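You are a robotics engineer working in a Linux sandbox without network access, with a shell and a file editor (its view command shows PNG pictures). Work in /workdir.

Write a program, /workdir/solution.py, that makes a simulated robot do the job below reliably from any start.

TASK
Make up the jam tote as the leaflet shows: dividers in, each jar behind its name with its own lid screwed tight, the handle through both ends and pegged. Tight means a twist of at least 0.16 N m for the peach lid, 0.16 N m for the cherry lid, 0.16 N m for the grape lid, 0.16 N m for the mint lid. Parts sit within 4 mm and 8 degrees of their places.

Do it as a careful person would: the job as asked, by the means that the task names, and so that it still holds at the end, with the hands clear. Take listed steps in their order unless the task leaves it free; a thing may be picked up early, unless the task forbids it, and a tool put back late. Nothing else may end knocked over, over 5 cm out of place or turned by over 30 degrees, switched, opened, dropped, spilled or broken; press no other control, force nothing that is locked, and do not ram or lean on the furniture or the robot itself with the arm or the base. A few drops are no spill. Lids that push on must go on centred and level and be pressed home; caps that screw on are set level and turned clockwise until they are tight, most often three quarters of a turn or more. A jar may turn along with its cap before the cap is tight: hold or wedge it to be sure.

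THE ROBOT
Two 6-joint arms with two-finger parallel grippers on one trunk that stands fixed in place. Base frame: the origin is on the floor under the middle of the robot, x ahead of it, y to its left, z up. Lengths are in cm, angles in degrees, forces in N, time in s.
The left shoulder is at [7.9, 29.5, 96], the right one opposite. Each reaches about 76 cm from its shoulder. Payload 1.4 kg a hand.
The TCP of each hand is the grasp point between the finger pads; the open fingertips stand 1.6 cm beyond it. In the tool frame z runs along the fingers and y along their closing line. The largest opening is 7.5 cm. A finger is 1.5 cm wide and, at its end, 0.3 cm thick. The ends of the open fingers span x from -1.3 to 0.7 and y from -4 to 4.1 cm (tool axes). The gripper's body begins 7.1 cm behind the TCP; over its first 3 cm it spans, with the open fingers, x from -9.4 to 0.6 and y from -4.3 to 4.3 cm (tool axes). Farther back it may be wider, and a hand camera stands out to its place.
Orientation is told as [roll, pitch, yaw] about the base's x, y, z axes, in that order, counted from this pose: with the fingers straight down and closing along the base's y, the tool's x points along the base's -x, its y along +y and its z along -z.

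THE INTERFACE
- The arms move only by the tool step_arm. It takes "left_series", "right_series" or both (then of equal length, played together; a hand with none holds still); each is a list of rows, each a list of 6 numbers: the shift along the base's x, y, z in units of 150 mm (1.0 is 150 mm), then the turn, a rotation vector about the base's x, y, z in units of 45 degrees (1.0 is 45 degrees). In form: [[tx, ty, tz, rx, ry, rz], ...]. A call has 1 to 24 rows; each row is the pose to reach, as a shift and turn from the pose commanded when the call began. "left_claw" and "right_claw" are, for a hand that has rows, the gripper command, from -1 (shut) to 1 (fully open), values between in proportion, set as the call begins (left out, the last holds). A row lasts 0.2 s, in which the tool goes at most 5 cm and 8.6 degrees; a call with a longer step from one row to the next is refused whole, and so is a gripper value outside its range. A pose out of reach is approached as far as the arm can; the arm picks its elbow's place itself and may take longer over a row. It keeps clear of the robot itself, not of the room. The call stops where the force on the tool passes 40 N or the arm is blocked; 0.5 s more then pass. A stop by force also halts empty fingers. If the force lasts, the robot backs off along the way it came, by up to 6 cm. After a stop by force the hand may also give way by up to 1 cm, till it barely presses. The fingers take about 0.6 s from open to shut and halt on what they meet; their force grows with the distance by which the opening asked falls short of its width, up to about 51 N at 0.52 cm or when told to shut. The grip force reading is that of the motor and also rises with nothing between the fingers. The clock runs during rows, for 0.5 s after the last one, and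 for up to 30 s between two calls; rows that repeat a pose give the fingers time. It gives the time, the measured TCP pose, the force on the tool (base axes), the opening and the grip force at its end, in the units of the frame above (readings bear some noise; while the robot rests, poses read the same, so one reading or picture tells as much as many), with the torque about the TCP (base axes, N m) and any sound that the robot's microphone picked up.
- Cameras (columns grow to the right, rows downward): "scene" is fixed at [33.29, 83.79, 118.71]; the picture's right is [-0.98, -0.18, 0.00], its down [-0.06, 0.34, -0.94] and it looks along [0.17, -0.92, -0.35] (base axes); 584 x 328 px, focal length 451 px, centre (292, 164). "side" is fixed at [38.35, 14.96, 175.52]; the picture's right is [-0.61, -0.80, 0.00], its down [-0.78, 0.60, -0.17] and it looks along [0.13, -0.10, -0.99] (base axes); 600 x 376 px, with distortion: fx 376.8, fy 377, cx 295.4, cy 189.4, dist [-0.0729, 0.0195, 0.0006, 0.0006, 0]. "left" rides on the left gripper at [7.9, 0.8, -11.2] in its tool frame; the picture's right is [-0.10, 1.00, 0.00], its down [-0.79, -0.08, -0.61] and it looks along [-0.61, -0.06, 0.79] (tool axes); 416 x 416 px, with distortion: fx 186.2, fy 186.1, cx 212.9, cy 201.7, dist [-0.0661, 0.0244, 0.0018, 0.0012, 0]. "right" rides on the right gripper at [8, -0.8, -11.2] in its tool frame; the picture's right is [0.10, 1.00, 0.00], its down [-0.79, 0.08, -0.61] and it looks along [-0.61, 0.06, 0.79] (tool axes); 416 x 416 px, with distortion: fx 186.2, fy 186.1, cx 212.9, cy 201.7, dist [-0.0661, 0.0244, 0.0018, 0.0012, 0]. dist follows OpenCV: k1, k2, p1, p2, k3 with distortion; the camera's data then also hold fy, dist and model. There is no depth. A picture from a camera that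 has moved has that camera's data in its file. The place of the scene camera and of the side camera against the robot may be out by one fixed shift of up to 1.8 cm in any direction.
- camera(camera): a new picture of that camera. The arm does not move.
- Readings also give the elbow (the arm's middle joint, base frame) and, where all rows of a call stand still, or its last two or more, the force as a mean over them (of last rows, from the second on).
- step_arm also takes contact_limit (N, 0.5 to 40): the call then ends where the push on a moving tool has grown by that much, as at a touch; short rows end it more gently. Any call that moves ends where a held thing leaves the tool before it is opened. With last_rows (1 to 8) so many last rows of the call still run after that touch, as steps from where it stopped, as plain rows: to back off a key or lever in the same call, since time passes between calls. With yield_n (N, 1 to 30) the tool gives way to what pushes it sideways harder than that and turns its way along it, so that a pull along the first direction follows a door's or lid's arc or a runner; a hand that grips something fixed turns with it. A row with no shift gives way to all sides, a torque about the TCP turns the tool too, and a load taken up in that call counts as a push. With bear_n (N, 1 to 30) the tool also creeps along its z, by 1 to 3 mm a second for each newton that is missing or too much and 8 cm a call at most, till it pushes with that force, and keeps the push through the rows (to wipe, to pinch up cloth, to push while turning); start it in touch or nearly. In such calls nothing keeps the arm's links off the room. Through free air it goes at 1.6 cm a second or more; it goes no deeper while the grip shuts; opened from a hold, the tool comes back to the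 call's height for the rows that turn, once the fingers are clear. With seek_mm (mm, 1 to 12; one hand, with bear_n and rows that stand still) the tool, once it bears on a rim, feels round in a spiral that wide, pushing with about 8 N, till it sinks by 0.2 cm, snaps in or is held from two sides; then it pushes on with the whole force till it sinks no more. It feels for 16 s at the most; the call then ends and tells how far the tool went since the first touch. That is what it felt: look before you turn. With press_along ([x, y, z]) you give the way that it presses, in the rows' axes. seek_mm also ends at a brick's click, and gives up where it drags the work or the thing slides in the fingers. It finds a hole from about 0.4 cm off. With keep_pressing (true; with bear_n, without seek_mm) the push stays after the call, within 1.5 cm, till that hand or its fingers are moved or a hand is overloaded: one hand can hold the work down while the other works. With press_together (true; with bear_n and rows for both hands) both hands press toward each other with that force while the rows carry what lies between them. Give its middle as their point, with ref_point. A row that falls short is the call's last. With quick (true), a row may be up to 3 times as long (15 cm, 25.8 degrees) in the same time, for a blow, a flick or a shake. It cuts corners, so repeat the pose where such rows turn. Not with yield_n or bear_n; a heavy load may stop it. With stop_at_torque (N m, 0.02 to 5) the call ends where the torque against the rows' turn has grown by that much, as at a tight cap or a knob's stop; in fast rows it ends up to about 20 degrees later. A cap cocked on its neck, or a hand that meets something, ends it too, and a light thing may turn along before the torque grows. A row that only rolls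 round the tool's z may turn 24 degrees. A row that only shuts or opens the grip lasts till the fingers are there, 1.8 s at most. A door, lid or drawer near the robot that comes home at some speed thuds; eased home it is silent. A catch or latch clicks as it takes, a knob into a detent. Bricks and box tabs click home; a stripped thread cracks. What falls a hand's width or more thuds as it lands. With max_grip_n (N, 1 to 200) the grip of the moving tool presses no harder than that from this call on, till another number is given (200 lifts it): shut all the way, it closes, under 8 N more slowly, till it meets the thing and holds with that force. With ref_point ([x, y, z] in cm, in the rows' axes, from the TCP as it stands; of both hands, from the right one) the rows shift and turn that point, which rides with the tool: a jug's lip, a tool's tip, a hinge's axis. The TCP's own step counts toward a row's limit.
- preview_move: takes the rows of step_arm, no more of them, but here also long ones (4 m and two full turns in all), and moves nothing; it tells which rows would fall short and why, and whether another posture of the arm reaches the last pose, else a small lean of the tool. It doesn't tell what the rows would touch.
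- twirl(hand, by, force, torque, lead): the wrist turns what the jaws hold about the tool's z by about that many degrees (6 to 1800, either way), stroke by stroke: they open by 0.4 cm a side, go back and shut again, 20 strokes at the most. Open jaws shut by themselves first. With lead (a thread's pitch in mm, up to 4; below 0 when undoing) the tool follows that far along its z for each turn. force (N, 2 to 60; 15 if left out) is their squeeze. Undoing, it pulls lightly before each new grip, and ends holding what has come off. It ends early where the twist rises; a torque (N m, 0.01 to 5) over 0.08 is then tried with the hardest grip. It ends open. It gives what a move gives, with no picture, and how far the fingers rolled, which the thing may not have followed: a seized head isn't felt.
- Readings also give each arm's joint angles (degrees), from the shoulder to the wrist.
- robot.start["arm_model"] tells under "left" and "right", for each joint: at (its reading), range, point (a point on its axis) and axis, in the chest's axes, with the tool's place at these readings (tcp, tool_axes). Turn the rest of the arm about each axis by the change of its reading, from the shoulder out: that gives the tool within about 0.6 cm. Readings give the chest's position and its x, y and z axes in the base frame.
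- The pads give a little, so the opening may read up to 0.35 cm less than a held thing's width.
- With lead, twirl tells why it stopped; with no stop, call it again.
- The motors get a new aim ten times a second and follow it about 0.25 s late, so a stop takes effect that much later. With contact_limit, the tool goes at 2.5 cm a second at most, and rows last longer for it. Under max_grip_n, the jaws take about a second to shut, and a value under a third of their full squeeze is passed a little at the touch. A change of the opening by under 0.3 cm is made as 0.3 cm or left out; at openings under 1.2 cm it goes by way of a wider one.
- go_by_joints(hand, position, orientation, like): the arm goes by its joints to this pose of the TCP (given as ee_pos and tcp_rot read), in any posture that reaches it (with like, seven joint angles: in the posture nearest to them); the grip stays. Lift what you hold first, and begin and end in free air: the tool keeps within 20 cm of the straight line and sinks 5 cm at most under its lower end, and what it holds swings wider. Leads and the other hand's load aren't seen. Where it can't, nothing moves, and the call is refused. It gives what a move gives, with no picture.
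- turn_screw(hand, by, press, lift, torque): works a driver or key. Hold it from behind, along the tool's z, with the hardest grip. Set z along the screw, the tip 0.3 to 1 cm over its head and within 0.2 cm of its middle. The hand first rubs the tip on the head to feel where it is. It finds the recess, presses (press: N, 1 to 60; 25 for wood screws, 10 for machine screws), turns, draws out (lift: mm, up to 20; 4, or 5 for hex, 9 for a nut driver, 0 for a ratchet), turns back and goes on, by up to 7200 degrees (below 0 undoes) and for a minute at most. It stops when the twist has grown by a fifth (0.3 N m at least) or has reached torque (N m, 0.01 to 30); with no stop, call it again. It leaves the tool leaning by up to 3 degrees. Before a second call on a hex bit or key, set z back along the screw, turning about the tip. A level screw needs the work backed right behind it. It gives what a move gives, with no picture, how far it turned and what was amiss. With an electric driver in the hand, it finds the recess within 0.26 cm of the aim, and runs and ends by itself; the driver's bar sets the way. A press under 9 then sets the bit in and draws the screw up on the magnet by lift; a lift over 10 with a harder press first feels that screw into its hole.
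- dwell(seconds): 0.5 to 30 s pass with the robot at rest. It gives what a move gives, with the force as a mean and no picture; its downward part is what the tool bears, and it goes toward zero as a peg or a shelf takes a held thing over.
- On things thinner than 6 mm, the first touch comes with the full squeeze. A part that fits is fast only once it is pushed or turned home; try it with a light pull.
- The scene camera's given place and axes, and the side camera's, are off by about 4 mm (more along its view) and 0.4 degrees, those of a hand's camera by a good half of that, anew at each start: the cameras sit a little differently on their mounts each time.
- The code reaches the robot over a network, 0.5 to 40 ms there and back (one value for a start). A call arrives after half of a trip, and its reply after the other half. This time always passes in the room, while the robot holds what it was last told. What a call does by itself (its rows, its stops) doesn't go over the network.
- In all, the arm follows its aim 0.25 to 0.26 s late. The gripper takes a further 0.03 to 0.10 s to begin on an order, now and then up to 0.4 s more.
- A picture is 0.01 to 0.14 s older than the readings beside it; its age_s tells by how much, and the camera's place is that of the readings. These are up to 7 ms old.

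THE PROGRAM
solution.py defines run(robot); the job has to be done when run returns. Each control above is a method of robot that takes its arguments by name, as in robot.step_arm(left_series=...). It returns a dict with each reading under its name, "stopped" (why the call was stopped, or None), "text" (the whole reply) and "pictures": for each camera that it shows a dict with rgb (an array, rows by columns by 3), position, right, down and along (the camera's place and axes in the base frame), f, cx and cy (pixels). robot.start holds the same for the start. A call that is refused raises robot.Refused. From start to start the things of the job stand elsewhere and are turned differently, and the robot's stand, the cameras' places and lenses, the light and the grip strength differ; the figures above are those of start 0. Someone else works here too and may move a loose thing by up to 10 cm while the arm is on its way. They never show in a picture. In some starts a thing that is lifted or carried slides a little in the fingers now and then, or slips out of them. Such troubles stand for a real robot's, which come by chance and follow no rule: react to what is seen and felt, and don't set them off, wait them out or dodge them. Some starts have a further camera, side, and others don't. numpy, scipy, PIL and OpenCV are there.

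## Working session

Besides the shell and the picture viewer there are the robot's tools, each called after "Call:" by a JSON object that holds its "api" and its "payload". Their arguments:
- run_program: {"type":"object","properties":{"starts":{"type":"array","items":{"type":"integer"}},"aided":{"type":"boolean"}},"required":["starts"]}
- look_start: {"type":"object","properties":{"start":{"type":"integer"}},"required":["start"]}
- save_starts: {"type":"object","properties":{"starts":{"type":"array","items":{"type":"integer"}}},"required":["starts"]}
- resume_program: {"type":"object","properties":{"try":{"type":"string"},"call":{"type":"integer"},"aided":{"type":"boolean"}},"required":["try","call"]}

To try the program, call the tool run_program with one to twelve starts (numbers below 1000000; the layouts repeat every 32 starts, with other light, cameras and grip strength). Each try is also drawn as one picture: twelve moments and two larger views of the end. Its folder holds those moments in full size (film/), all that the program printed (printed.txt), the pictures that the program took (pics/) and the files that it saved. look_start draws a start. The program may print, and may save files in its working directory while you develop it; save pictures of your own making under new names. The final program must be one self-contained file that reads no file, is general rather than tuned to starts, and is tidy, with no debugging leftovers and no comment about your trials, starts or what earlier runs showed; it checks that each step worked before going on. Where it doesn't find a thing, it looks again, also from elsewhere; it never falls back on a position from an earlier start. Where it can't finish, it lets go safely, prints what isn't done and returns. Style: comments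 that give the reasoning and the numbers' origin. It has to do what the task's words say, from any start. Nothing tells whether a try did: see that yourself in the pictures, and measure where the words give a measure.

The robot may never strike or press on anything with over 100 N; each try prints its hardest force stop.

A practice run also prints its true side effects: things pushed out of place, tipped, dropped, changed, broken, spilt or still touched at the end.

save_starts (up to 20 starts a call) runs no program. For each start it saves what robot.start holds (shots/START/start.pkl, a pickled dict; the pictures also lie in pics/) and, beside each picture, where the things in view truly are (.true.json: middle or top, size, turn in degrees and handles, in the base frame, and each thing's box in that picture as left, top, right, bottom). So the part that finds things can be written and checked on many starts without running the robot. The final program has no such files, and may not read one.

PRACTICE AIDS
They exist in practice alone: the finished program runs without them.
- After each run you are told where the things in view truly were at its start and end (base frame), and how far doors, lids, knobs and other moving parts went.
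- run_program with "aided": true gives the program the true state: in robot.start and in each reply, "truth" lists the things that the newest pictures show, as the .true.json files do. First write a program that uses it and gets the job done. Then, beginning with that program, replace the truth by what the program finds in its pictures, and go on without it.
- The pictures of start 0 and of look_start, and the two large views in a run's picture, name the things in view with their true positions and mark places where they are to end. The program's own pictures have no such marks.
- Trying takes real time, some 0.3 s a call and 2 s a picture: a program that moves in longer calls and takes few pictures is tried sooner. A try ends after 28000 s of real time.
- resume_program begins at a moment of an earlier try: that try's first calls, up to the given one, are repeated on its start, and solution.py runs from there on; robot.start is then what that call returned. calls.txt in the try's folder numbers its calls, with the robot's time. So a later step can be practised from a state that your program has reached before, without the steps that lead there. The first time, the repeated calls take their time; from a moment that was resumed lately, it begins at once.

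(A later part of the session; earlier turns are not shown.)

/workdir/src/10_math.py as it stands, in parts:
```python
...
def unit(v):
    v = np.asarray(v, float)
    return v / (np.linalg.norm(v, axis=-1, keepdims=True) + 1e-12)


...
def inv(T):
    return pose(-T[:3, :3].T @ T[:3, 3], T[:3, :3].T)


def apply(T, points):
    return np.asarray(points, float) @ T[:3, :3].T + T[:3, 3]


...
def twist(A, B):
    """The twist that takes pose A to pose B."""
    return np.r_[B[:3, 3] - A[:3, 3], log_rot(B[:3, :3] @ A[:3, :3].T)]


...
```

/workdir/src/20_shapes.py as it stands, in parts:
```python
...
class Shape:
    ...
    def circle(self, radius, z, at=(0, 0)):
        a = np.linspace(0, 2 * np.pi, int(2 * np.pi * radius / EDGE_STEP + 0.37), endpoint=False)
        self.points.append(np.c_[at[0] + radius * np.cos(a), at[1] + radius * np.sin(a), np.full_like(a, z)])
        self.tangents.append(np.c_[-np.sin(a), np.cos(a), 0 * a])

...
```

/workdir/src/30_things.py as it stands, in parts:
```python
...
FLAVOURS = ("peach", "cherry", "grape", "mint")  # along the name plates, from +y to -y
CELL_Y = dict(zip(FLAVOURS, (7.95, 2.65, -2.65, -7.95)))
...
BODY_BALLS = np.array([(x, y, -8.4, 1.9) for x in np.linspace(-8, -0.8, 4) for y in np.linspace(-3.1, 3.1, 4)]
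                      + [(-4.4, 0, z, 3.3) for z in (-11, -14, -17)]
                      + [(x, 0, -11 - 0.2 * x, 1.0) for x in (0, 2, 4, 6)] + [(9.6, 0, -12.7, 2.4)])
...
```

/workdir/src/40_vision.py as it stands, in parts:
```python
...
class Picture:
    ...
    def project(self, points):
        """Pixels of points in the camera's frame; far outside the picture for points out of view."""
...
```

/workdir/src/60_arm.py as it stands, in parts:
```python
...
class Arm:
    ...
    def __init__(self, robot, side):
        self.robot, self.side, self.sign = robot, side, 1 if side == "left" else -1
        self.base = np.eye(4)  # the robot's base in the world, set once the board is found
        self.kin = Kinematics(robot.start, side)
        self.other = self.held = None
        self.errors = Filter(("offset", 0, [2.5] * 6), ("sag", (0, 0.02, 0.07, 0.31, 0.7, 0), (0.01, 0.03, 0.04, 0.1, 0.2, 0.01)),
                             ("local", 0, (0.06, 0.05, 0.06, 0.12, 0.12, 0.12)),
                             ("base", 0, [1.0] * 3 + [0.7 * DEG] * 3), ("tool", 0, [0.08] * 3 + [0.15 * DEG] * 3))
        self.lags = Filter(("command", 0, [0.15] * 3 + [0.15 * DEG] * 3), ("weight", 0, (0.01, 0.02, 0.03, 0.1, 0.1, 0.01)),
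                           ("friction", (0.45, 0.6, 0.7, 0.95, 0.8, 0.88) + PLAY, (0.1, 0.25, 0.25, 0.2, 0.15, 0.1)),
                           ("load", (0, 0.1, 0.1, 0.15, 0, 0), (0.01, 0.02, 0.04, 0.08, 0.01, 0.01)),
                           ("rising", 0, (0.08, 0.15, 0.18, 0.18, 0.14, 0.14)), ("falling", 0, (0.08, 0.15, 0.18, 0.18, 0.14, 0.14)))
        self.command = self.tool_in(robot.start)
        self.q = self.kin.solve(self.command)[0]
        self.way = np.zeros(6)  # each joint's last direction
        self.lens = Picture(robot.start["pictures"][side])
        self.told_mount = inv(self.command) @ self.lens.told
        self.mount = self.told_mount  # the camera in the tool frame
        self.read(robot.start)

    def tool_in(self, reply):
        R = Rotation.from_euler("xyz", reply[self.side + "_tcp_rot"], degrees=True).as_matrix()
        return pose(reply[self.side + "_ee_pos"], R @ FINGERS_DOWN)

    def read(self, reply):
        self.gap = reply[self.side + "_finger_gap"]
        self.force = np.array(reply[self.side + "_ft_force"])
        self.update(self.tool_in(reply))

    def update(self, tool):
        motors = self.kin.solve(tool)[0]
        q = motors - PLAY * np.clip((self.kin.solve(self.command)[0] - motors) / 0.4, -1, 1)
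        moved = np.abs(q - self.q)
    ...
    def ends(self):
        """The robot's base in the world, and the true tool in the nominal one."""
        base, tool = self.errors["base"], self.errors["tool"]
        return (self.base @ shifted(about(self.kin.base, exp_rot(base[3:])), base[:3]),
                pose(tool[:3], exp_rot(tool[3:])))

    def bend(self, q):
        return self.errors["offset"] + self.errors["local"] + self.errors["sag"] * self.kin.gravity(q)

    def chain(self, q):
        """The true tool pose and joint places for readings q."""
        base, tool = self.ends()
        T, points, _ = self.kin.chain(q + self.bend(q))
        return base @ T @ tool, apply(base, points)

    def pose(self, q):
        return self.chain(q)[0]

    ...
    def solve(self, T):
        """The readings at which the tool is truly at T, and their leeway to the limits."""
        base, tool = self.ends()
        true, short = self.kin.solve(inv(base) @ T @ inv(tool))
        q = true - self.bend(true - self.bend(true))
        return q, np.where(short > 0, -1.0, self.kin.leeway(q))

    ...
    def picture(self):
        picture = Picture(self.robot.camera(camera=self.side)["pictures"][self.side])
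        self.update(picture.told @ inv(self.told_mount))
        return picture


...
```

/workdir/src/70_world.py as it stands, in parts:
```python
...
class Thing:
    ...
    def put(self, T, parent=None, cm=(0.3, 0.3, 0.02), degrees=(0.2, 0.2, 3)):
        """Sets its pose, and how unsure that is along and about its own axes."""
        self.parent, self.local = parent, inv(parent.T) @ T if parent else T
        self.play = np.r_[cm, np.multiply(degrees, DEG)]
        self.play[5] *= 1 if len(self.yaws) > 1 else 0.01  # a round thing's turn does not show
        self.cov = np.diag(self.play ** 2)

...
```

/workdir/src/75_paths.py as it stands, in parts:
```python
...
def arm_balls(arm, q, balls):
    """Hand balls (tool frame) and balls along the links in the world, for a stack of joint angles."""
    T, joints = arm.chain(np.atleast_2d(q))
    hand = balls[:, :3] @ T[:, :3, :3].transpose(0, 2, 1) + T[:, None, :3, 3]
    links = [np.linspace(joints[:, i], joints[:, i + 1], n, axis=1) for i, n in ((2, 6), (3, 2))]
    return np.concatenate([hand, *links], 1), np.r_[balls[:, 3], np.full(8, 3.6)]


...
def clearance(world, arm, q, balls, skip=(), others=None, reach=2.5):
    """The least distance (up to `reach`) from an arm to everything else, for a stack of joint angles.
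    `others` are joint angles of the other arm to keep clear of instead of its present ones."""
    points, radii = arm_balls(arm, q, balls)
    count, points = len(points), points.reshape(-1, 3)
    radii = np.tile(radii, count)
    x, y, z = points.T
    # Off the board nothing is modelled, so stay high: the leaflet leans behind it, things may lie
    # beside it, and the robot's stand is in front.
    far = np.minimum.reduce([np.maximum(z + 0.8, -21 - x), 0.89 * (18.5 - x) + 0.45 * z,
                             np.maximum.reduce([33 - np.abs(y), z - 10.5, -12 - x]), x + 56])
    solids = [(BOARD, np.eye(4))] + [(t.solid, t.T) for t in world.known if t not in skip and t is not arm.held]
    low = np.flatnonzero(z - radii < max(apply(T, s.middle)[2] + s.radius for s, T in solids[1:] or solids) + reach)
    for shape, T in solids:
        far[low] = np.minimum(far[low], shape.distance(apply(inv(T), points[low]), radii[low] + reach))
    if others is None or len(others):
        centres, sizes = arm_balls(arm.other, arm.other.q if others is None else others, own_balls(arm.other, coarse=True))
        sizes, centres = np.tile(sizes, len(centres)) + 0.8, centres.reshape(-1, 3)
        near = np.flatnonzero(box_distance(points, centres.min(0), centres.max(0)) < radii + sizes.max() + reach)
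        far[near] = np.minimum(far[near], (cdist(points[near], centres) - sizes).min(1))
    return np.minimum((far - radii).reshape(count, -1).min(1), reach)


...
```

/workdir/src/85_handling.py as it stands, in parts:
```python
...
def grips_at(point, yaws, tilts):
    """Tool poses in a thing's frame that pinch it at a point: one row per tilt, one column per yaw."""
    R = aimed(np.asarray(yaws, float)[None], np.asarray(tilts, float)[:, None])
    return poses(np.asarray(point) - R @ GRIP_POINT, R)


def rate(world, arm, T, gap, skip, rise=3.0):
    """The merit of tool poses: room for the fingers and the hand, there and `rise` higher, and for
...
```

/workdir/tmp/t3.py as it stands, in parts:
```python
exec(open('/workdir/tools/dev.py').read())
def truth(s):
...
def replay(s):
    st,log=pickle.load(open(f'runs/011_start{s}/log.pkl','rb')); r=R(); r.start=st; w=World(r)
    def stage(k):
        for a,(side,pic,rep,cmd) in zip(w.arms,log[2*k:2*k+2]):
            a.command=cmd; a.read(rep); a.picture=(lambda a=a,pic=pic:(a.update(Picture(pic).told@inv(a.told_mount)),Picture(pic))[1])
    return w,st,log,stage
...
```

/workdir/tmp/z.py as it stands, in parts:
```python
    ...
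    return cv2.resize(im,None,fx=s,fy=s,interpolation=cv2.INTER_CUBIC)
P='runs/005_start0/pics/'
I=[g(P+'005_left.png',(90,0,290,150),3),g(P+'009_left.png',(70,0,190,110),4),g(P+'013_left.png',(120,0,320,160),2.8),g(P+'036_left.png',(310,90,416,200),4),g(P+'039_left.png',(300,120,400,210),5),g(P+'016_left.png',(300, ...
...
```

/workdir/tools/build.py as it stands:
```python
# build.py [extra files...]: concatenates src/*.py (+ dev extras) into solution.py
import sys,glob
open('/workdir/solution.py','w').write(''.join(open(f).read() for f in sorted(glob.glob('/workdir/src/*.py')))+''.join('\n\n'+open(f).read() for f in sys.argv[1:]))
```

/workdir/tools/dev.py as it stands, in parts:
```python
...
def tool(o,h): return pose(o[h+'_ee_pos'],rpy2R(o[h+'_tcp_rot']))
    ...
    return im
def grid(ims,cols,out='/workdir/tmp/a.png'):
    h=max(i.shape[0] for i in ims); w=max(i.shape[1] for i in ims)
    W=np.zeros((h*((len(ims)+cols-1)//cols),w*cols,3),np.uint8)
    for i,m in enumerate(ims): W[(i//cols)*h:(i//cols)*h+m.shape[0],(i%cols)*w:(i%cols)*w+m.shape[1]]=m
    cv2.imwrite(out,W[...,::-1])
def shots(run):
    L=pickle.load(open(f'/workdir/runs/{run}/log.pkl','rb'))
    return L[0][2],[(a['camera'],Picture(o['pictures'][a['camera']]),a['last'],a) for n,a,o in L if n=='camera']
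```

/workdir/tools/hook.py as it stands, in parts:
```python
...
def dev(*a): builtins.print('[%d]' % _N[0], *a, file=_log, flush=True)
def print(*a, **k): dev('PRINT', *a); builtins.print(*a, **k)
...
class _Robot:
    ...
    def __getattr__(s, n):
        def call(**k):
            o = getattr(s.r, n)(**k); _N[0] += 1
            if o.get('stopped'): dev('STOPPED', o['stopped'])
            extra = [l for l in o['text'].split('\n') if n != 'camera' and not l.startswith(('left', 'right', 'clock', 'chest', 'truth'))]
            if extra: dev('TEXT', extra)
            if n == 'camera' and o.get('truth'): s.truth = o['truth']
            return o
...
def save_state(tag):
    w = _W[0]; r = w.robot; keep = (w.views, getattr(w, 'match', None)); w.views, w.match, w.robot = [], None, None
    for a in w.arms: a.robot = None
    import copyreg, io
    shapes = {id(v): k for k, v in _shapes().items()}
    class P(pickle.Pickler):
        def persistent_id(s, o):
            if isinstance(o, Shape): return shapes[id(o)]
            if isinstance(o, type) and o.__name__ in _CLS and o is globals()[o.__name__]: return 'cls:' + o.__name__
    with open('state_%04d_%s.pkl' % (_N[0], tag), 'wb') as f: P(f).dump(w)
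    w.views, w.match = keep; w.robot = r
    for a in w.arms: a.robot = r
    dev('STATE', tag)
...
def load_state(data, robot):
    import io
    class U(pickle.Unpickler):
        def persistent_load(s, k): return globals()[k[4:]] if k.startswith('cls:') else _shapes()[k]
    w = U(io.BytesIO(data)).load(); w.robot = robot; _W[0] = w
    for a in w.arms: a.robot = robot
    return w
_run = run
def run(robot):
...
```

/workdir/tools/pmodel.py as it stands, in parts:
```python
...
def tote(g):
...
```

```bash
cd /workdir
cut -c1-220 runs/012_start0/dev.txt | head -150; wc -l solution.py
```

```text
[5] look True 0.1s l 0.72/201 [0.59 0.16 0.24]
[6] look True 0.1s r 0.75/210 [-0.2  -0.29 -0.2 ]
[8] look True 0.1s l 0.67/263 [ 0.39 -0.45 -0.25]
[10] look True 0.1s r 0.78/252 [ 0.25 -0.05 -0.1 ]
[10] search_for calls 0 7.1s 
[10] survey calls 10 8.0s 
[12] travel calls 1 0.0s left at [-11.08   7.48   6.72] course -0 tilt 40 q [-26. -67. 110.  11. -14. -17.] err [ 0.29 -0.1   0.26]
[13] look True 0.5s l 0.78/1309 [-0.39  0.38  0.15] | divider 0.69/39 [0.15 0.02 0.   0.01 0.   0.77]
[15] look True 0.5s l 0.75/1157 [-0.05  0.02 -0.  ] | divider 0.67/37 [ 0.07  0.04 -0.   -0.02 -0.02  0.19]
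[16] settle calls 1 0.0s (True, array([-0.02,  0.07, -0.04, -0.15,  0.18,  0.37]))
[18] pick calls 8 1.3s left divider gap 0.31
[19] travel calls 1 0.0s left at [-0.42  5.29  9.66] course -0 tilt 40 q [-23. -50.  75.  28. -12. -15.] err [-0.13 -0.12 -0.02]
[20] travel calls 1 0.0s right at [ 0.4  -6.54 14.79] course 45 tilt 47 q [ 26. -50.  65.  26. -17.  -8.] err [-0.06 -0.03 -0.19]
[22] look True 1.1s l 0.77/1882 [-0.09 -0.17 -0.14] r 0.79/1348 [ 0.41 -0.19  0.21] | tote 0.79/2081 [-0.    0.01  0.   -0.03 -0.02  0.03] | divider 0.68/61 [-0.19 -0.13 -0.1   0.14  0.05  0.25]
[25] look True 1.2s l 0.78/1738 [-0.02  0.01 -0.03] r 0.79/1335 [ 0.11  0.08 -0.08] | tote 0.79/1920 [-0.   -0.    0.   -0.01 -0.03  0.03] | divider 0.69/56 [ 0.01  0.    0.03 -0.07  0.46  0.45]
[27] settle calls 2 0.1s (True, array([ 0.04, -0.03, -0.04,  0.06,  0.09,  0.18]))
[29] look True 1.2s l 0.76/1715 [-0.02  0.02  0.02] r 0.79/1326 [ 0.1   0.04 -0.03] | tote 0.79/1911 [-0.02  0.    0.   -0.01 -0.02 -0.03] | divider 0.68/57 [-0.03  0.04  0.02  0.25  0.12  0.35]
[30] settle calls 1 0.0s (True, array([ 0.01, -0.05, -0.02, -0.29, -0.1 ,  0.02]))
[31] set_in calls 9 2.5s 
[33] press_home calls 2 0.0s (np.True_, array([-0.03, -0.06,  0.02, -0.27,  0.17, -0.02]))
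[37] look True 1.2s l 0.80/1836 [-0.07 -0.03  0.01] r 0.79/1335 [ 0.1   0.05 -0.05] | tote 0.79/2005 [-0.06  0.    0.    0.01  0.04 -0.  ] | divider 0.86/33 [-0.04  0.02  0.01 -0.2  -0.23 -0.5 ]
[37] PRINT divider True [-0.02 -0.03  0.03 -0.47 -0.09 -0.52] (0.8553560363511432, 33)
[39] travel calls 1 0.1s left at [-11.05   2.45   6.71] course 0 tilt 40 q [-34. -61. 101.  17. -19. -25.] err [0.13 0.06 0.05]
[40] look True 0.5s l 0.76/1456 [-0.    0.02 -0.03] | divider 0.67/31 [ 0.08  0.03  0.   -0.01  0.02 -1.08]
[42] look True 0.4s l 0.73/1190 [-0.07 -0.    0.  ] | divider 0.58/39 [ 0.1  -0.04 -0.   -0.    0.01  0.07]
[43] settle calls 1 0.0s (True, array([ 0.06,  0.02,  0.04, -0.05, -0.14,  0.42]))
[45] pick calls 8 1.3s left divider gap 0.31
[46] travel calls 1 0.0s right at [-23.87 -38.46  26.2 ] course 12 tilt 15 q [ -8. -98.  90.  81.  -8. -16.] err [ 0.24 -0.02 -0.01]
[47] travel calls 1 0.0s left at [-3.62 -5.3   9.61] course -1 tilt 40 q [-36. -45.  65.  36. -19. -26.] err [0.19 0.   0.09]
[48] travel calls 1 0.0s right at [ -3.61 -17.54  11.88] course 26 tilt 45 q [ 15. -63.  92.  15. -19.   6.] err [ 0.05  0.   -0.02]
[50] look True 1.0s l 0.80/1749 [-0.11  0.01 -0.09] r 0.80/1138 [ 0.2   0.1  -0.02] | tote 0.83/1548 [ 0.    0.02 -0.   -0.01 -0.03  0.15] | divider 0.66/67 [-0.14  0.12 -0.08  1.03 -0.21  0.99]
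[53] look True 1.0s l 0.77/1585 [-0.1  -0.03 -0.02] r 0.81/1134 [ 0.1   0.08 -0.05] | tote 0.80/1567 [ 0.    0.02  0.    0.01 -0.03  0.04] | divider 0.52/62 [-0.08 -0.04 -0.03 -0.39 -0.08  0.36]
[63] settle calls 10 0.3s (True, array([-0.03,  0.02, -0.02,  0.63, -0.35,  0.39]))
[65] look True 1.0s l 0.80/1589 [-0.09 -0.06  0.01] r 0.83/1144 [ 0.06  0.07 -0.06] | tote 0.83/1572 [-0.01  0.03 -0.    0.   -0.02  0.09] | divider 0.57/63 [-0.08 -0.06  0.01 -0.64  0.08  0.4 ]
[75] settle calls 10 0.3s (True, array([ 0.03,  0.04,  0.02,  0.98, -0.74,  0.11]))
[81] look True 1.0s l 0.80/1599 [-0.04  0.06 -0.08] r 0.82/1146 [ 0.08  0.08 -0.06] | tote 0.82/1580 [-0.   -0.01  0.   -0.04 -0.02 -0.02] | divider 0.54/66 [-0.04  0.09 -0.08  0.69  0.06 -0.  ]
[83] settle calls 2 0.1s (True, array([ 0.  ,  0.03,  0.09, -0.33,  0.41,  0.25]))
[85] look True 0.9s l 0.79/1579 [-0.01  0.02  0.04] r 0.82/1155 [ 0.04  0.07 -0.1 ] | tote 0.82/1575 [-0.01 -0.01  0.    0.01 -0.01  0.01] | divider 0.61/60 [-0.01  0.03  0.04  0.02  0.03  0.35]
[91] settle calls 6 0.1s (True, array([ 0.02,  0.01,  0.07, -1.06,  0.59, -0.07]))
[97] look True 1.0s l 0.80/1598 [-0.03  0.03 -0.05] r 0.82/1141 [ 0.06  0.11 -0.07] | tote 0.82/1567 [ 0.01  0.01  0.    0.02 -0.02  0.03] | divider 0.54/64 [-0.03  0.05 -0.06  0.37  0.04  0.02]
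[106] settle calls 9 0.2s (True, array([ 0.03, -0.01,  0.05,  0.84, -0.15, -0.07]))
[108] look True 1.0s l 0.79/1586 [-0.04 -0.08  0.1 ] r 0.81/1158 [ 0.08  0.1  -0.07] | tote 0.81/1570 [-0.   -0.   -0.   -0.   -0.01 -0.03] | divider 0.50/63 [-0.04 -0.08  0.11  0.16 -0.15 -0.08]
[115] settle calls 7 0.2s (True, array([-0.01, -0.02, -0.01,  0.34, -0.42, -0.17]))
[117] look True 1.1s l 0.79/1581 [-0.06 -0.    0.  ] r 0.82/1149 [ 0.08  0.12 -0.08] | tote 0.81/1573 [ 0.01  0.01 -0.    0.    0.    0.03] | divider 0.52/62 [-0.05 -0.01 -0.    0.03  0.14 -0.19]
[117] settle calls 0 0.0s (True, array([ 0.04,  0.01, -0.  ,  0.31, -0.55,  0.05]))
[123] look True 0.9s l 0.80/1641 [-0.03  0.02 -0.03] r 0.82/1155 [ 0.07  0.12 -0.09] | tote 0.82/1641 [-0.02 -0.    0.    0.    0.07  0.  ] | divider 0.60/62 [-0.03  0.02 -0.03 -0.46  0.19  0.38]
[126] settle calls 3 0.1s (True, array([-0.04, -0.03, -0.01,  0.33,  0.66, -0.03]))
[128] look True 1.0s l 0.78/1590 [-0.    0.05  0.05] r 0.81/1155 [ 0.08  0.1  -0.1 ] | tote 0.80/1596 [-0.01 -0.02 -0.   -0.01 -0.02 -0.05] | divider 0.56/60 [-0.01  0.06  0.04  0.55 -0.42 -0.17]
[138] settle calls 10 0.2s (False, array([ 0.31, -0.18,  0.3 , -0.96,  0.05,  0.04]))
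[140] look True 1.0s l 0.80/1600 [ 0.01  0.06 -0.03] r 0.81/1152 [ 0.08  0.1  -0.08] | tote 0.82/1558 [ 0.03  0.02  0.   -0.   -0.01 -0.  ] | divider 0.54/70 [-0.02  0.05  0.02 -0.11  1.17 -0.11]
[150] settle calls 10 0.3s (True, array([-0.07,  0.03, -0.07, -0.16,  0.51, -0.44]))
[151] set_in calls 101 11.9s 
[153] press_home calls 2 0.0s (np.True_, array([-0.33,  0.01, -0.13,  0.49,  0.82, -0.18]))
[157] look True 0.9s l 0.84/1743 [-0.12 -0.1  -0.03] r 0.82/1192 [ 0.08  0.11 -0.09] | tote 0.84/1747 [-0.18 -0.09  0.    0.03 -0.02 -1.59] | divider 0.62/24 [-0.33 -0.11  0.    0.3  -0.05 -1.83]
[157] PRINT divider True [-0.34 -0.02 -0.13  0.75  0.79 -0.42] (0.6206503499928872, 24)
[159] travel calls 1 0.0s left at [10.95 16.79  9.23] course -25 tilt 45 q [ -3. -35.  49.  32.  18.  19.] err [-0.13 -0.24 -0.23]
[160] look True 0.2s l 0.80/567 [0.   0.13 0.15] | mint jar 0.68/108 [-0.    0.01 -0.    0.02  0.05  0.  ]
[162] look True 0.2s l 0.73/567 [-0.08  0.    0.01] | mint jar 0.61/95 [ 0.   -0.02 -0.01 -0.01  0.   -0.  ]
[164] settle calls 2 0.0s (True, array([ 0.01,  0.1 , -0.01, -0.39, -0.  , -0.21]))
[166] pick calls 9 0.7s left mint jar gap 3.77
[167] travel calls 1 0.0s right at [-23.87 -38.46  26.2 ] course 12 tilt 15 q [ -8. -98.  89.  81.  -8. -16.] err [ 0.05  0.19 -0.07]
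[168] travel calls 1 0.1s left at [-1.55 -4.81 12.29] course -72 tilt 45 q [-24. -43.  57.  43.  34.  41.] err [ 0.38 -0.19  0.71]
[169] travel calls 1 0.0s right at [-10.35 -14.12  10.84] course -13 tilt 49 q [ 34. -73. 111.   4.  22.  48.] err [-0.04 -0.11 -0.13]
[171] look True 0.9s l 0.76/1278 [-0.22  0.02 -0.1 ] r 0.83/1364 [ 0.14 -0.01 -0.01] | tote 0.79/1191 [-0.   -0.01 -0.    0.02  0.03 -0.07] | mint jar 0.41/132 [-0.16 -0.11 -0.12  1.77 -0.19  0.  ]
[174] look True 0.9s l 0.74/1196 [-0.16  0.1   0.07] r 0.83/1357 [ 0.08  0.01 -0.04] | tote 0.80/1149 [ 0.    0.   -0.    0.01 -0.    0.01] | mint jar 0.41/140 [-0.15  0.06  0.06 -0.44 -0.27  0.05]
[180] settle calls 6 0.3s (True, array([-0.04, -0.07,  0.19, -0.53,  0.23, -0.74]))
[182] look True 1.0s l 0.76/1175 [-0.17  0.12  0.03] r 0.82/1362 [ 0.08  0.03 -0.06] | tote 0.82/1075 [-0.05 -0.08 -0.   -0.    0.   -0.2 ] | mint jar 0.35/143 [-0.15  0.1  -0.02 -0.22  0.19  0.08]
[188] settle calls 6 0.2s (True, array([ 0.03,  0.  ,  0.16, -0.11, -0.12, -0.75]))
[189] set_in calls 18 2.4s 
[191] press_home calls 2 0.0s (np.True_, array([-0.16, -0.14,  0.1 , -0.76,  0.62, -0.43]))
[195] look True 0.9s l 0.82/1056 [-0.19  0.07  0.01] r 0.82/1352 [ 0.06  0.03 -0.06] | tote 0.82/965 [-0.06 -0.2  -0.01 -0.03 -0.04 -0.35] | mint jar 0.73/66 [-0.02 -0.25 -0.11  1.05 -0.68 -0.35]
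[195] PRINT mint jar True [-0.07 -0.2  -0.01  0.32 -0.01 -0.43] (0.733433812142894, 66)
[197] travel calls 1 0.9s left at [-3.7  17.02  9.1 ] course -5 tilt 55 q [ -9. -66. 113. -13.  -0.   1.] err [-0.51  0.21 -0.59]
[198] look True 0.4s l 0.75/971 [0.01 0.06 0.05] | grape jar 0.68/125 [ 0.01  0.04 -0.01 -0.01 -0.05 -0.  ]
[200] look True 0.3s l 0.71/732 [-0.08  0.    0.02] | grape jar 0.46/93 [0.03 0.   0.   0.   0.02 0.  ]
[201] settle calls 1 0.0s (True, array([-0.03, -0.09,  0.05,  0.17,  0.31,  0.08]))
[203] pick calls 8 1.9s left grape jar gap 3.84
[204] travel calls 1 0.5s left at [-2.07 -1.77 12.11] course -37 tilt 56 q [-25. -57.  92.   1.  13.   9.] err [ 0.69 -0.38  0.92]
[205] travel calls 1 0.0s right at [ -1.77 -12.97  14.08] course 23 tilt 54 q [ 21. -63.  93.   2. -13.  15.] err [-0.42 -0.01 -0.28]
[207] look True 1.2s l 0.78/1600 [-0.13  0.03  0.  ] r 0.81/1172 [0.11 0.11 0.01] | tote 0.82/1627 [ 0.01 -0.03  0.    0.01  0.01  0.03] | grape jar 0.46/153 [-0.05  0.01 -0.    0.45  0.11 -0.06]
[210] look True 1.1s l 0.79/1522 [-0.11  0.07  0.01] r 0.80/1134 [ 0.08  0.12 -0.04] | tote 0.82/1579 [-0.   -0.01  0.    0.01 -0.02  0.03] | grape jar 0.53/151 [-0.14  0.06  0.03 -0.06  0.09 -0.02]
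[213] settle calls 3 0.1s (True, array([ 0.07, -0.04,  0.12, -0.47,  0.07,  0.19]))
[215] look True 1.2s l 0.80/1428 [-0.08  0.06  0.03] r 0.81/1122 [ 0.11  0.1  -0.03] | tote 0.84/1543 [ 0.   -0.02 -0.    0.01  0.02 -0.  ] | grape jar 0.52/142 [-0.08  0.03  0.03 -0.16  0.12  0.07]
[217] settle calls 2 0.1s (True, array([ 0.04,  0.06,  0.05, -0.26,  0.21,  0.32]))
[218] set_in calls 11 2.5s 
[219] press_home calls 1 0.0s (np.True_, array([-0.1 ,  0.19, -0.01,  0.13,  0.39,  0.06]))
[223] look True 1.3s l 0.78/1438 [-0.14 -0.01  0.03] r 0.82/1137 [ 0.06  0.12 -0.03] | tote 0.82/1584 [-0.02  0.02  0.01  0.02  0.09  0.06] | grape jar 0.41/81 [-0.11  0.02 -0.   -0.1  -0.61  0.06]
[223] PRINT grape jar True [-0.19  0.17 -0.01  0.03 -0.31  0.06] (0.41493173790103993, 81)
[225] travel calls 1 0.1s left at [-12.81  22.48   7.87] course 0 tilt 25 q [ -2. -71. 107.  29.   1.   1.] err [-0.28 -0.04 -0.21]
[226] look True 0.4s l 0.81/1064 [0.03 0.02 0.03] | cherry jar 0.74/90 [-0.01 -0.02 -0.    0.01  0.03  0.  ]
[228] look True 0.4s l 0.79/1028 [ 0.02 -0.    0.08] | cherry jar 0.64/102 [-0.    0.   -0.   -0.01  0.01 -0.  ]
[230] settle calls 2 0.1s (True, array([-0.02, -0.03, -0.01,  0.46, -0.69,  0.27]))
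[232] pick calls 9 1.3s left cherry jar gap 3.84
[233] travel calls 1 0.6s left at [-1.11  3.63 12.37] course -57 tilt 25 q [-20. -38.  42.  67.  18.  38.] err [0.28 0.   0.25]
[235] look True 1.0s l 0.74/1318 [-0.2   0.16  0.05] r 0.81/1173 [ 0.04  0.12 -0.08] | tote 0.73/1300 [ 0.03  0.02 -0.    0.    0.03 -0.05] | cherry jar 0.72/167 [-0.15  0.08 -0.02  0.29  0.25  0.12]
[238] look True 1.1s l 0.71/1440 [-0.11  0.11  0.02] r 0.82/1126 [ 0.06  0.1  -0.06] | tote 0.72/1372 [ 0.01  0.01 -0.   -0.    0.01 -0.03] | cherry jar 0.67/162 [-0.11  0.1   0.03 -0.06 -0.02  0.05]
[242] settle calls 4 0.1s (True, array([ 0.07, -0.03,  0.03, -0.45,  0.16,  2.45]))
[244] look True 1.1s l 0.75/1373 [-0.13  0.06  0.04] r 0.82/1139 [ 0.08  0.12 -0.06] | tote 0.75/1307 [-0.01  0.   -0.    0.01 -0.01  0.  ] | cherry jar 0.63/165 [-0.12  0.04  0.03 -0.07 -0.02  0.08]
[246] settle calls 2 0.1s (True, array([ 0.02,  0.12,  0.04, -0.14,  0.02,  0.76]))
[248] look True 1.0s l 0.74/1406 [-0.11  0.09  0.03] r 0.82/1134 [ 0.09  0.12 -0.06] | tote 0.74/1351 [ 0.01 -0.01 -0.    0.    0.01 -0.02] | cherry jar 0.65/161 [-0.11  0.08  0.03 -0.11  0.02  0.05]
[249] settle calls 1 0.0s (True, array([ 0.07, -0.01,  0.08, -0.55,  0.2 ,  2.16]))
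[250] set_in calls 15 3.4s 
[251] press_home calls 1 0.0s (np.True_, array([-0.15,  0.22, -0.02,  0.41,  0.23,  0.07]))
[255] look True 1.1s l 0.68/1391 [-0.13  0.1   0.  ] r 0.82/1130 [ 0.1   0.11 -0.07] | tote 0.72/1402 [ 0.01  0.   -0.    0.    0.01 -0.02] | cherry jar 0.60/77 [-0.04  0.1  -0.02 -0.53 -0.43 -0.02]
[255] PRINT cherry jar True [-0.21  0.31 -0.04 -0.11 -0.22  0.07] (0.6040517769654664, 77)
[257] travel calls 1 0.3s left at [ 4.22 22.72  9.04] course -20 tilt 60 q [  5. -53.  95. -10.  24.  16.] err [-0.05 -0.31 -0.08]
[258] look True 0.2s l 0.71/493 [-0.02 -0.04  0.04] | peach jar 0.64/105 [ 0.1   0.01 -0.01 -0.02 -0.01 -0.  ]
[260] look True 0.2s l 0.70/413 [-0.09  0.1   0.01] | peach jar 0.42/65 [ 0.08 -0.08  0.   -0.01  0.01 -0.  ]
[264] settle calls 4 0.1s (True, array([ 0.03,  0.12, -0.  ,  0.64,  0.74,  0.64]))
[266] pick calls 11 1.1s left peach jar gap 3.74
[268] travel calls 2 2.8s left at [ 0.05  6.62 13.57] course -93 tilt 61 q [ -4. -26.  28.  87.  63.  90.] err [ 0.07 -0.17  0.56]
[269] travel TROUBLE the right arm was stopped: None
[269] Traceback (most recent call last):
  File "solution.py", line 1771, in run
    try: _run(_Robot(robot))
         ~~~~^^^^^^^^^^^^^^^
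  File "solution.py", line 1692, in run
    fit_into_tote(world, world.jars[flavour], pose((0, CELL_Y[flavour], FLOOR_Z)), (0, 0, 5.05), ROUND, 3.9, 30,
    ~~~~~~~~~~~~~^^^^^^^^^^^^^^^^^^^^^^^^^^^^^^^^^^^^^^^^^^^^^^^^^^^^^^^^^^^^^^^^^^^^^^^^^^^^^^^^^^^^^^^^^^^^^^^
                  (0.12, 0.12, 0.2), (2, 2, 10))
                  ^^^^^^^^^^^^^^^^^^^^^^^^^^^^^^
  File "solution.py", line 1674, in fit_into_tote
    watch(world, arm, over, [tool, arm.T, shifted(tool, -depth * EZ)],
    ~~~~~^^^^^^^^^^^^^^^^^^^^^^^^^^^^^^^^^^^^^^^^^^^^^^^^^^^^^^^^^^^^^
          np.vstack([outline(thing.shape, over), outline(TOTE, tote.T, over[:3, 3], 4.5)]))
          ^^^^^^^^^^^^^^^^^^^^^^^^^^^^^^^^^^^^^^^^^^^^^^^^^^^^^^^^^^^^^^^^^^^^^^^^^^^^^^^^^
  File "solution.py", line 1589, in watch
    travel(world, arm.other, view)
    ~~~~~~^^^^^^^^^^^^^^^^^^^^^^^^
  File "solution.py", line 1733, in g
    try: r = f(*a, **k)
             ~^^^^^^^^^
  File "solution.py", line 1325, in travel
    swing(arm, route(world, arm, goal))
    ~~~~~^^^^^^^^^^^^^^^^^^^^^^^^^^^^^^
  File "solution.py", line 1309, in swing
    raise Trouble(f"the {arm.side} arm was stopped: {arm.reply['stopped']}")
<run_path>.Trouble: the right arm was stopped: None

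[269] STATE end
1774 solution.py
```

View /workdir/runs/012_start0/film.png

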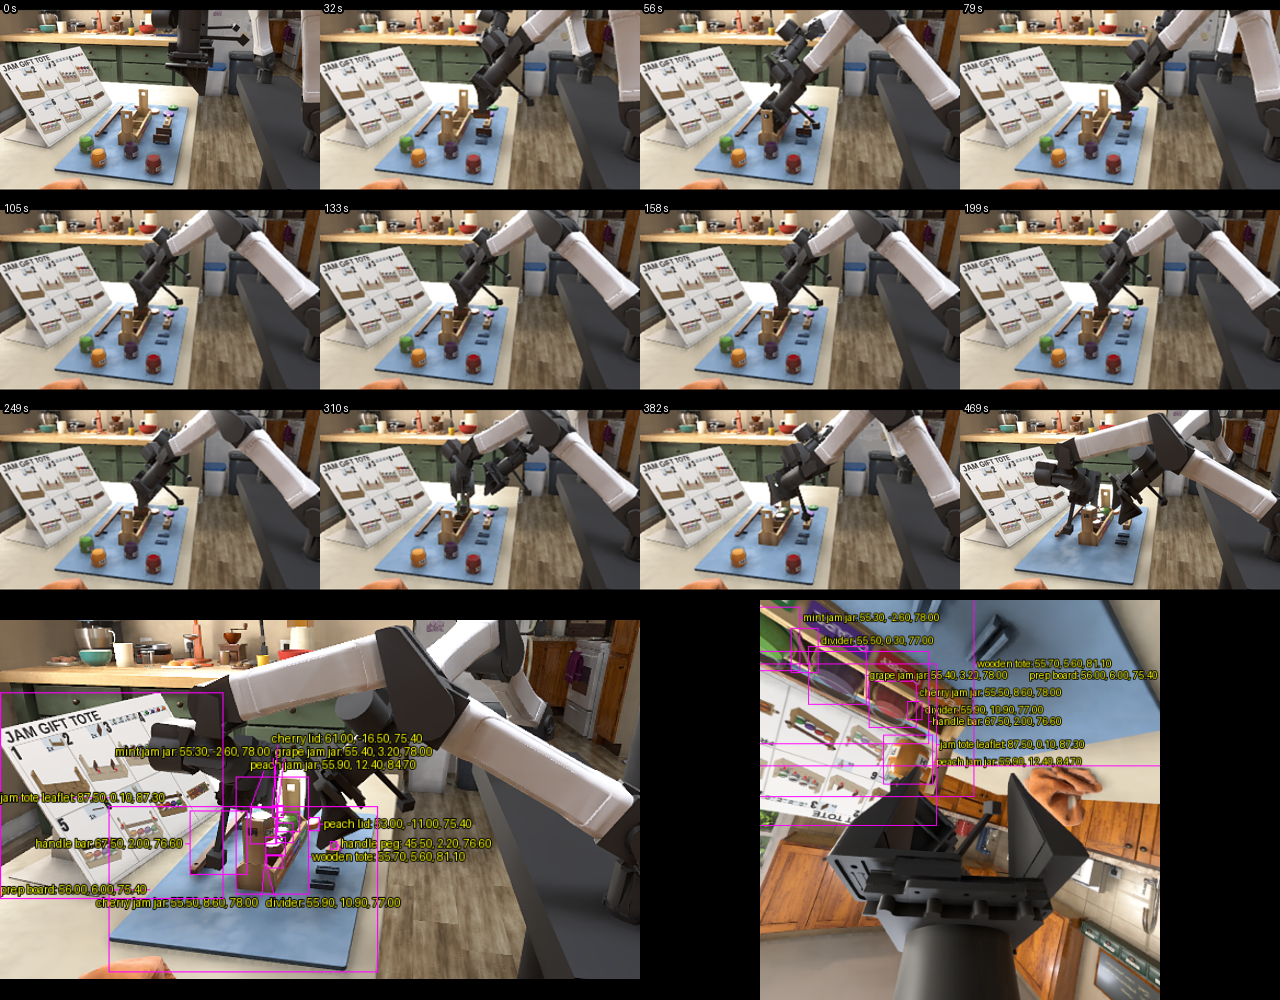

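```bash
cd /workdir && cat > tmp/t5.py <<'EOF'
exec(open('/workdir/tools/dev.py').read())
np.set_printoptions(precision=3)
for s in (0,4):
    st,log=pickle.load(open(f'runs/011_start{s}/log.pkl','rb'))
    print(repr(st['pictures']['left']['right']),st['pictures']['left'].keys())
    for side in('left','right'):
        M=inv(tool(st,side))@Picture(st['pictures'][side]).told
        for h,pic,rep,cmd in log:
            if h==side: print(side,twist(M,inv(tool(rep,side))@Picture(pic).told)*[1,1,1,57.3,57.3,57.3],pic.get('age_s'))
st,S=shots('005_start0')
for side in('left','right'):
    M=inv(tool(st,side))@Picture(st['pictures'][side]).told
    for h,pic,o,a in S[::3]:
        if h==side: print(side,twist(M,inv(tool(o,side))@pic.told)*[1,1,1,57.3,57.3,57.3])
EOF
OMP_NUM_THREADS=1 python3 tmp/t5.py; tail -3 runs/012_start0/calls.txt | cut -c1-600
```

```text
array([ 0.106,  0.994, -0.013]) dict_keys(['position', 'right', 'down', 'along', 'f', 'cx', 'cy', 'fy', 'dist', 'model', 'age_s', 'rgb'])
left [ 0.023 -0.017  0.006  0.027 -0.053 -0.086] 0.026
left [ 0.05  -0.029 -0.017 -0.009 -0.063 -0.041] 0.026
left [ 0.071 -0.028 -0.026 -0.011 -0.061 -0.05 ] 0.033
right [ 0.005  0.002  0.028  0.03   0.058 -0.022] 0.04
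right [-0.029 -0.036  0.072  0.079  0.044 -0.088] 0.026
right [ 0.019  0.022  0.046  0.022 -0.049 -0.056] 0.047
array([0.084, 0.996, 0.002]) dict_keys(['position', 'right', 'down', 'along', 'f', 'cx', 'cy', 'fy', 'dist', 'model', 'age_s', 'rgb'])
left [ 0.025 -0.028  0.02  -0.045 -0.014 -0.02 ] 0.046
left [ 0.047  0.056  0.03  -0.032  0.023  0.067] 0.033
left [ 0.063  0.07   0.023 -0.033  0.015  0.057] 0.052
right [-0.03   0.002 -0.006  0.023  0.003  0.093] 0.031
right [ 0.017  0.009  0.036  0.104 -0.106  0.052] 0.018
right [-0.026  0.012  0.053  0.072 -0.027  0.13 ] 0.047
left [-0.022 -0.048 -0.004 -0.058  0.056 -0.125]
left [ 0.036  0.027 -0.008  0.1   -0.008 -0.088]
left [ 0.085 -0.091 -0.031 -0.062 -0.062 -0.042]
left [-0.001 -0.058 -0.157  0.031  0.072 -0.106]
left [-0.164 -0.114 -0.039 -0.121  0.075 -0.103]
right [ 0.098 -0.12   0.047 -0.098 -0.055 -0.042]
right [ 0.035  0.059  0.088  0.048 -0.013 -0.062]
right [ 0.022 -0.149  0.121 -0.007  0.066 -0.06 ]
right [ 0.13   0.031  0.08   0.021 -0.05  -0.043]
267 464.0 s step_arm
268 465.1 s step_arm
269 468.9 s step_arm
```

```bash
cd /workdir && ls runs/012_start0 | grep -v look; ls runs/012_start0/film; cat > tools/st.py <<'EOF'
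exec(open('/workdir/tools/dev.py').read())
import types
os.chdir('/workdir/tmp'); sys.path.insert(0,'/workdir')
h=open('/workdir/tools/hook.py').read(); exec(h[h.index('_CLS = '):h.index('_run = run')].replace('_W[0] = w','pass')); os.chdir('/workdir')
def state(path):
    return load_state(open(glob.glob(path)[0],'rb').read(),None)
EOF
cat > tmp/t6.py <<'EOF'
exec(open('/workdir/tools/st.py').read())
w=state('runs/012_start0/state*end.pkl'); st=pickle.load(open('shots/0/start.pkl','rb')); pic=Picture(st['pictures']['scene'])
im=cv2.imread(sorted(glob.glob('runs/012_start0/film/*'))[-1])[...,::-1]; print(im.shape); k=3*584/im.shape[1]; im=cv2.resize(im,None,fx=k,fy=k,interpolation=cv2.INTER_CUBIC)
cam=pose((-56,-6,-74.8))@pic.told
for a in w.arms:
    print(a.side,a.q,a.reply['text'][-400:] if a is w.right else '')
    P,r=arm_balls(a,a.q,BODY_BALLS); L=apply(inv(cam),P[0])
    for p,l,rr in zip(pic.project(L),L,r): cv2.circle(im,tuple((p*3).astype(int).tolist()),int(rr/l[2]*451*3),(255,0,0) if a is w.left else (0,255,0),1)
cv2.imwrite('tmp/a.png',im[:800,300:1500,::-1])
EOF
OMP_NUM_THREADS=1 python3 tmp/t6.py
```

```text
calls.txt
dev.txt
film
film.png
pics
printed.txt
solution.py
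state_0269_end.pkl
00_0s.png
01_32s.png
02_56s.png
03_79s.png
04_105s.png
05_133s.png
06_158s.png
07_199s.png
08_249s.png
09_310s.png
10_382s.png
11_469s.png
(400, 640, 3)
left [ -4.38 -26.52  27.7   86.7   63.39  90.05] 
right [ 55.66 -37.47  47.54  36.83  26.53  17.75] ight_joint angles: [55.7, 52.5, 0.0, 61.3, 23.1, 116.5, 17.7]
right_elbow: [18.92, -11.02, 112.09]
right hand out of reach, approached as far as the arm can: row 14 (row 14: the arm would meet the other arm; short by 1.5 cm and 2.0 degrees)
right joints allow a turn about the tool's z of: [100.0, 0.0]
chest position: [-0.0, 0.0, 96.0]
chest axes: [[1.0, 0.0, 0.0], [0.0, 1.0, 0.0], [0.0, 0.0, 1.0]]
```

View /workdir/tmp/a.png

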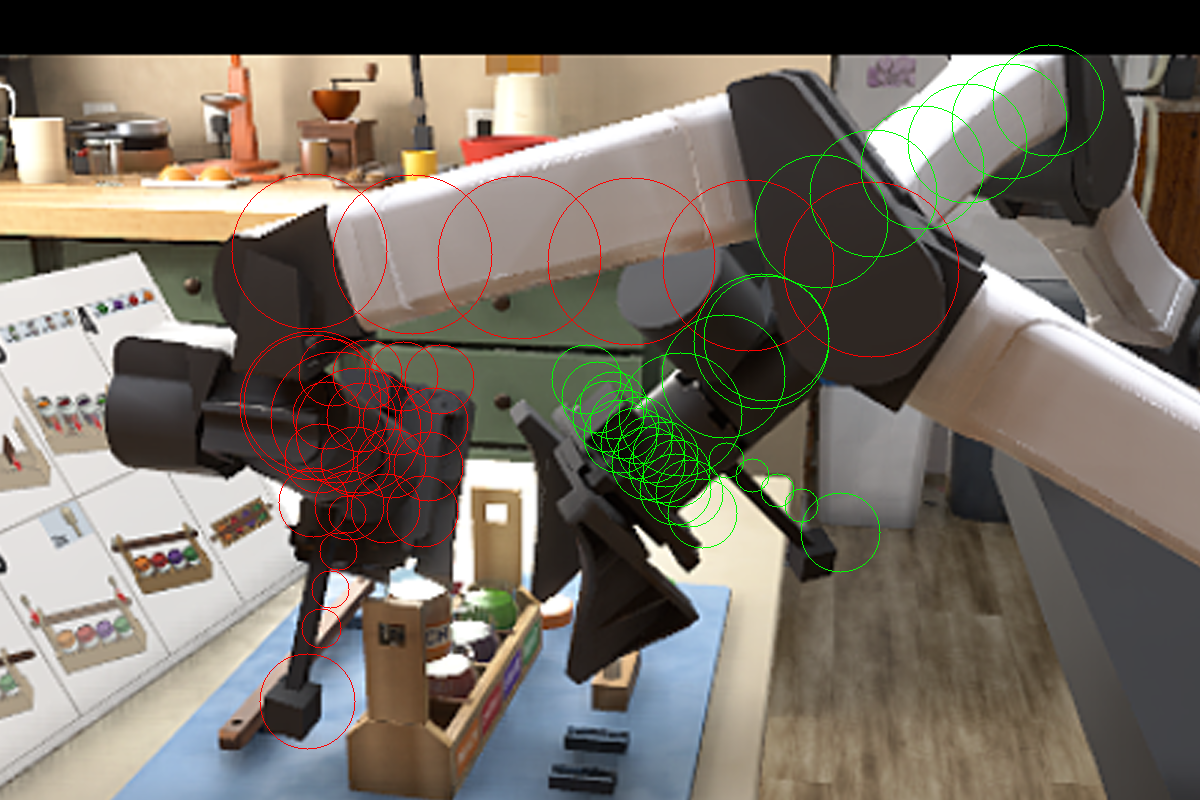

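```bash
cd /workdir && python3 - <<'EOF'
def sub(p,*pairs):
    s=open('/workdir/'+p).read()
    for a,b in zip(pairs[::2],pairs[1::2]):
        assert s.count(a)==1,(p,a,s.count(a)); s=s.replace(a,b)
    open('/workdir/'+p,'w').write(s)
open('/workdir/tools/ed.py','w').write('''def sub(p,*pairs):
    s=open('/workdir/'+p).read()
    for a,b in zip(pairs[::2],pairs[1::2]):
        assert s.count(a)==1,(p,a,s.count(a)); s=s.replace(a,b)
    open('/workdir/'+p,'w').write(s)
''')
sub('src/60_arm.py','''        self.told_mount = inv(self.command) @ self.lens.told
        self.mount = self.told_mount  # the camera in the tool frame
''','''        self.mount = inv(self.command) @ self.lens.told  # the camera in the tool frame
''','''        self.update(self.tool_in(reply))

    def update(self, tool):
        motors = self.kin.solve(tool)[0]
''','''        motors = self.kin.solve(self.tool_in(reply))[0]
''','''        picture = Picture(self.robot.camera(camera=self.side)["pictures"][self.side])
        self.update(picture.told @ inv(self.told_mount))
        return picture
''','''        return Picture(self.robot.camera(camera=self.side)["pictures"][self.side])
''','''        """The true tool pose and joint places for readings q."""
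        base, tool = self.ends()
        T, points, _ = self.kin.chain(q + self.bend(q))
        return base @ T @ tool, apply(base, points)
''','''        """The true tool pose, joint places and joint axes for readings q."""
        base, tool = self.ends()
        T, points, axes = self.kin.chain(q + self.bend(q))
        return base @ T @ tool, apply(base, points), axes @ base[:3, :3].T
''')
sub('src/75_paths.py','''    T, joints = arm.chain(np.atleast_2d(q))
''','''    T, joints, axes = arm.chain(np.atleast_2d(q))
''','''    links = [np.linspace(joints[:, i], joints[:, i + 1], n, axis=1) for i, n in ((2, 6), (3, 2))]
    return np.concatenate([hand, *links], 1), np.r_[balls[:, 3], np.full(8, 3.6)]
''','''    shoulder, elbow, pitch, wrist = joints[:, 1:5].transpose(1, 0, 2)
    # The forearm starts 6 cm above the elbow, and the yaw motor stands out 10 cm from the wrist.
    crook = elbow + 6 * unit(np.cross(pitch - elbow, axes[:, 2]))
    links = [np.linspace(a, b, n, axis=1) for a, b, n in (((shoulder + elbow) / 2, elbow, 4), (crook, pitch, 7),
                                                         (wrist, wrist - 6.5 * axes[:, 4], 3))]
    return np.concatenate([hand, *links], 1), np.r_[balls[:, 3], np.full(14, 3.7)]
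''','''np.tile(sizes, len(centres)) + 0.8''','''np.tile(sizes, len(centres)) + 1.5''')
sub('tools/hook.py',"if n != 'camera' and not l.startswith(('left', 'right', 'clock', 'chest', 'truth'))]","if n != 'camera' and ('reach' in l or not l.startswith(('left', 'right', 'clock', 'chest', 'truth')))]",
"    for a in w.arms: a.robot = None\n","    for a in w.arms: a.robot = None; a.lens.rgb = None; a.reply = {'stopped': None, 'text': ''}\n")
EOF
cat > tmp/t7.py <<'EOF'
exec(open('/workdir/tools/st.py').read())
def runs_(C,ok):
    e=np.flatnonzero(np.diff(np.r_[0,ok,0])).reshape(-1,2); return [(C[b-1]-C[a],C[a],C[b-1]) for a,b in e]
w=state('runs/012_start0/state*end.pkl'); w.left.held=None
C=np.arange(-180,180,2.5); tilts=np.arange(0,70,5)
for dy in(0,15):
  for a in w.arms: a.base=pose((-56,-6+dy,-74.8)); a.errors.x[:]=0
  w.tote.put(np.eye(4))
  for f in FLAVOURS: w.jars[f].put(pose((0,CELL_Y[f],.6))); w.lids[f].put(pose((0,CELL_Y[f],4.85)))
  for f in FLAVOURS:
    skip=[w.lids[g] for g in FLAVOURS if g==f or f in('peach','mint')]+[w.jars[f]]
    for a in w.arms:
      for gap,zg,fw in((5.2,.9,0),(5.2,1.1,.25)):
        G=grips_at((0,0,zg),C,tilts); G[...,:3,3]-=fw*unit(G[...,:3,2]*(1,1,0))
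        m=rate(w,a,w.lids[f].T@G,gap,skip,0.5); res=sorted([r+(t,) for t,row in zip(tilts,m) for r in runs_(C,row>-np.inf)],reverse=True)
        print(6-dy,f,a.side,zg,' '.join('%d:[%.0f,%.0f]'%(t,x,y) for _,x,y,t in res[:4]))
EOF
OMP_NUM_THREADS=1 python3 tmp/t7.py
```

```text
6 peach left 0.9 60:[-95,-72] 55:[-95,-72] 65:[-95,-75] 50:[-95,-80]
6 peach left 1.1 50:[-95,-72] 45:[-95,-72] 40:[-95,-72] 20:[-88,-68]
6 peach right 0.9 55:[58,70] 50:[55,68] 60:[65,68] 65:[68,68]
6 peach right 1.1 50:[48,68] 55:[55,72] 60:[65,68] 65:[68,68]
6 cherry left 0.9 30:[-90,-28] 35:[-92,-30] 25:[-82,-28] 20:[-68,-30]
6 cherry left 1.1 30:[-90,-30] 35:[-92,-32] 25:[-82,-30] 20:[-68,-28]
6 cherry right 0.9 50:[35,75] 45:[35,75] 40:[35,62] 55:[52,72]
6 cherry right 1.1 45:[32,75] 50:[40,75] 40:[32,62] 55:[50,75]
6 grape left 0.9 30:[-72,-28] 35:[-72,-30] 50:[-75,-35] 45:[-75,-35]
6 grape left 1.1 30:[-72,-30] 45:[-75,-32] 40:[-75,-32] 35:[-75,-32]
6 grape right 0.9 35:[30,68] 30:[30,35] 40:[35,38] 50:[35,35]
6 grape right 1.1 35:[32,70] 30:[30,45] 40:[32,38] 45:[32,35]
6 mint left 0.9 40:[-80,-55] 45:[-78,-55] 50:[-75,-55] 55:[-70,-55]
6 mint left 1.1 45:[-78,-48] 50:[-75,-48] 55:[-72,-48] 40:[-78,-52]
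6 mint right 0.9 60:[72,98] 65:[75,98] 55:[72,95] 50:[80,95]
6 mint right 1.1 65:[75,98] 60:[75,98] 50:[72,95] 55:[75,95]
-9 peach left 0.9 60:[-95,-72] 55:[-95,-72] 65:[-98,-75] 50:[-92,-80]
-9 peach left 1.1 65:[-98,-75] 50:[-92,-72] 60:[-95,-75] 55:[-95,-75]
-9 peach right 0.9 40:[55,80] 45:[55,78] 50:[55,75] 35:[62,80]
-9 peach right 1.1 45:[48,78] 50:[48,75] 40:[52,78] 35:[60,80]
-9 cherry left 0.9 35:[-52,-30] 40:[-38,-35] 50:[-35,-35] 45:[-35,-35]
-9 cherry left 1.1 35:[-55,-32] 40:[-38,-32] 45:[-35,-32] 65:[0,0]
-9 cherry right 0.9 30:[28,72] 25:[28,72] 35:[30,72] 50:[35,75]
-9 cherry right 1.1 45:[32,75] 40:[32,75] 35:[32,75] 30:[30,72]
-9 grape left 0.9 50:[-75,-35] 45:[-62,-35] 55:[-72,-48] 60:[-70,-48]
-9 grape left 1.1 50:[-75,-40] 45:[-65,-32] 55:[-75,-42] 60:[-72,-42]
-9 grape right 0.9 35:[30,95] 30:[28,92] 25:[28,90] 20:[30,80]
-9 grape right 1.1 35:[32,95] 30:[30,92] 25:[30,90] 20:[28,80]
-9 mint left 0.9 60:[-68,-55] 55:[-65,-55] 65:[-68,-68]
-9 mint left 1.1 60:[-68,-48] 55:[-68,-48] 65:[-68,-68]
-9 mint right 0.9 15:[62,90] 55:[72,95] 60:[72,92] 0:[112,130]
-9 mint right 1.1 20:[68,95] 15:[65,90] 50:[72,95] 45:[72,95]
```

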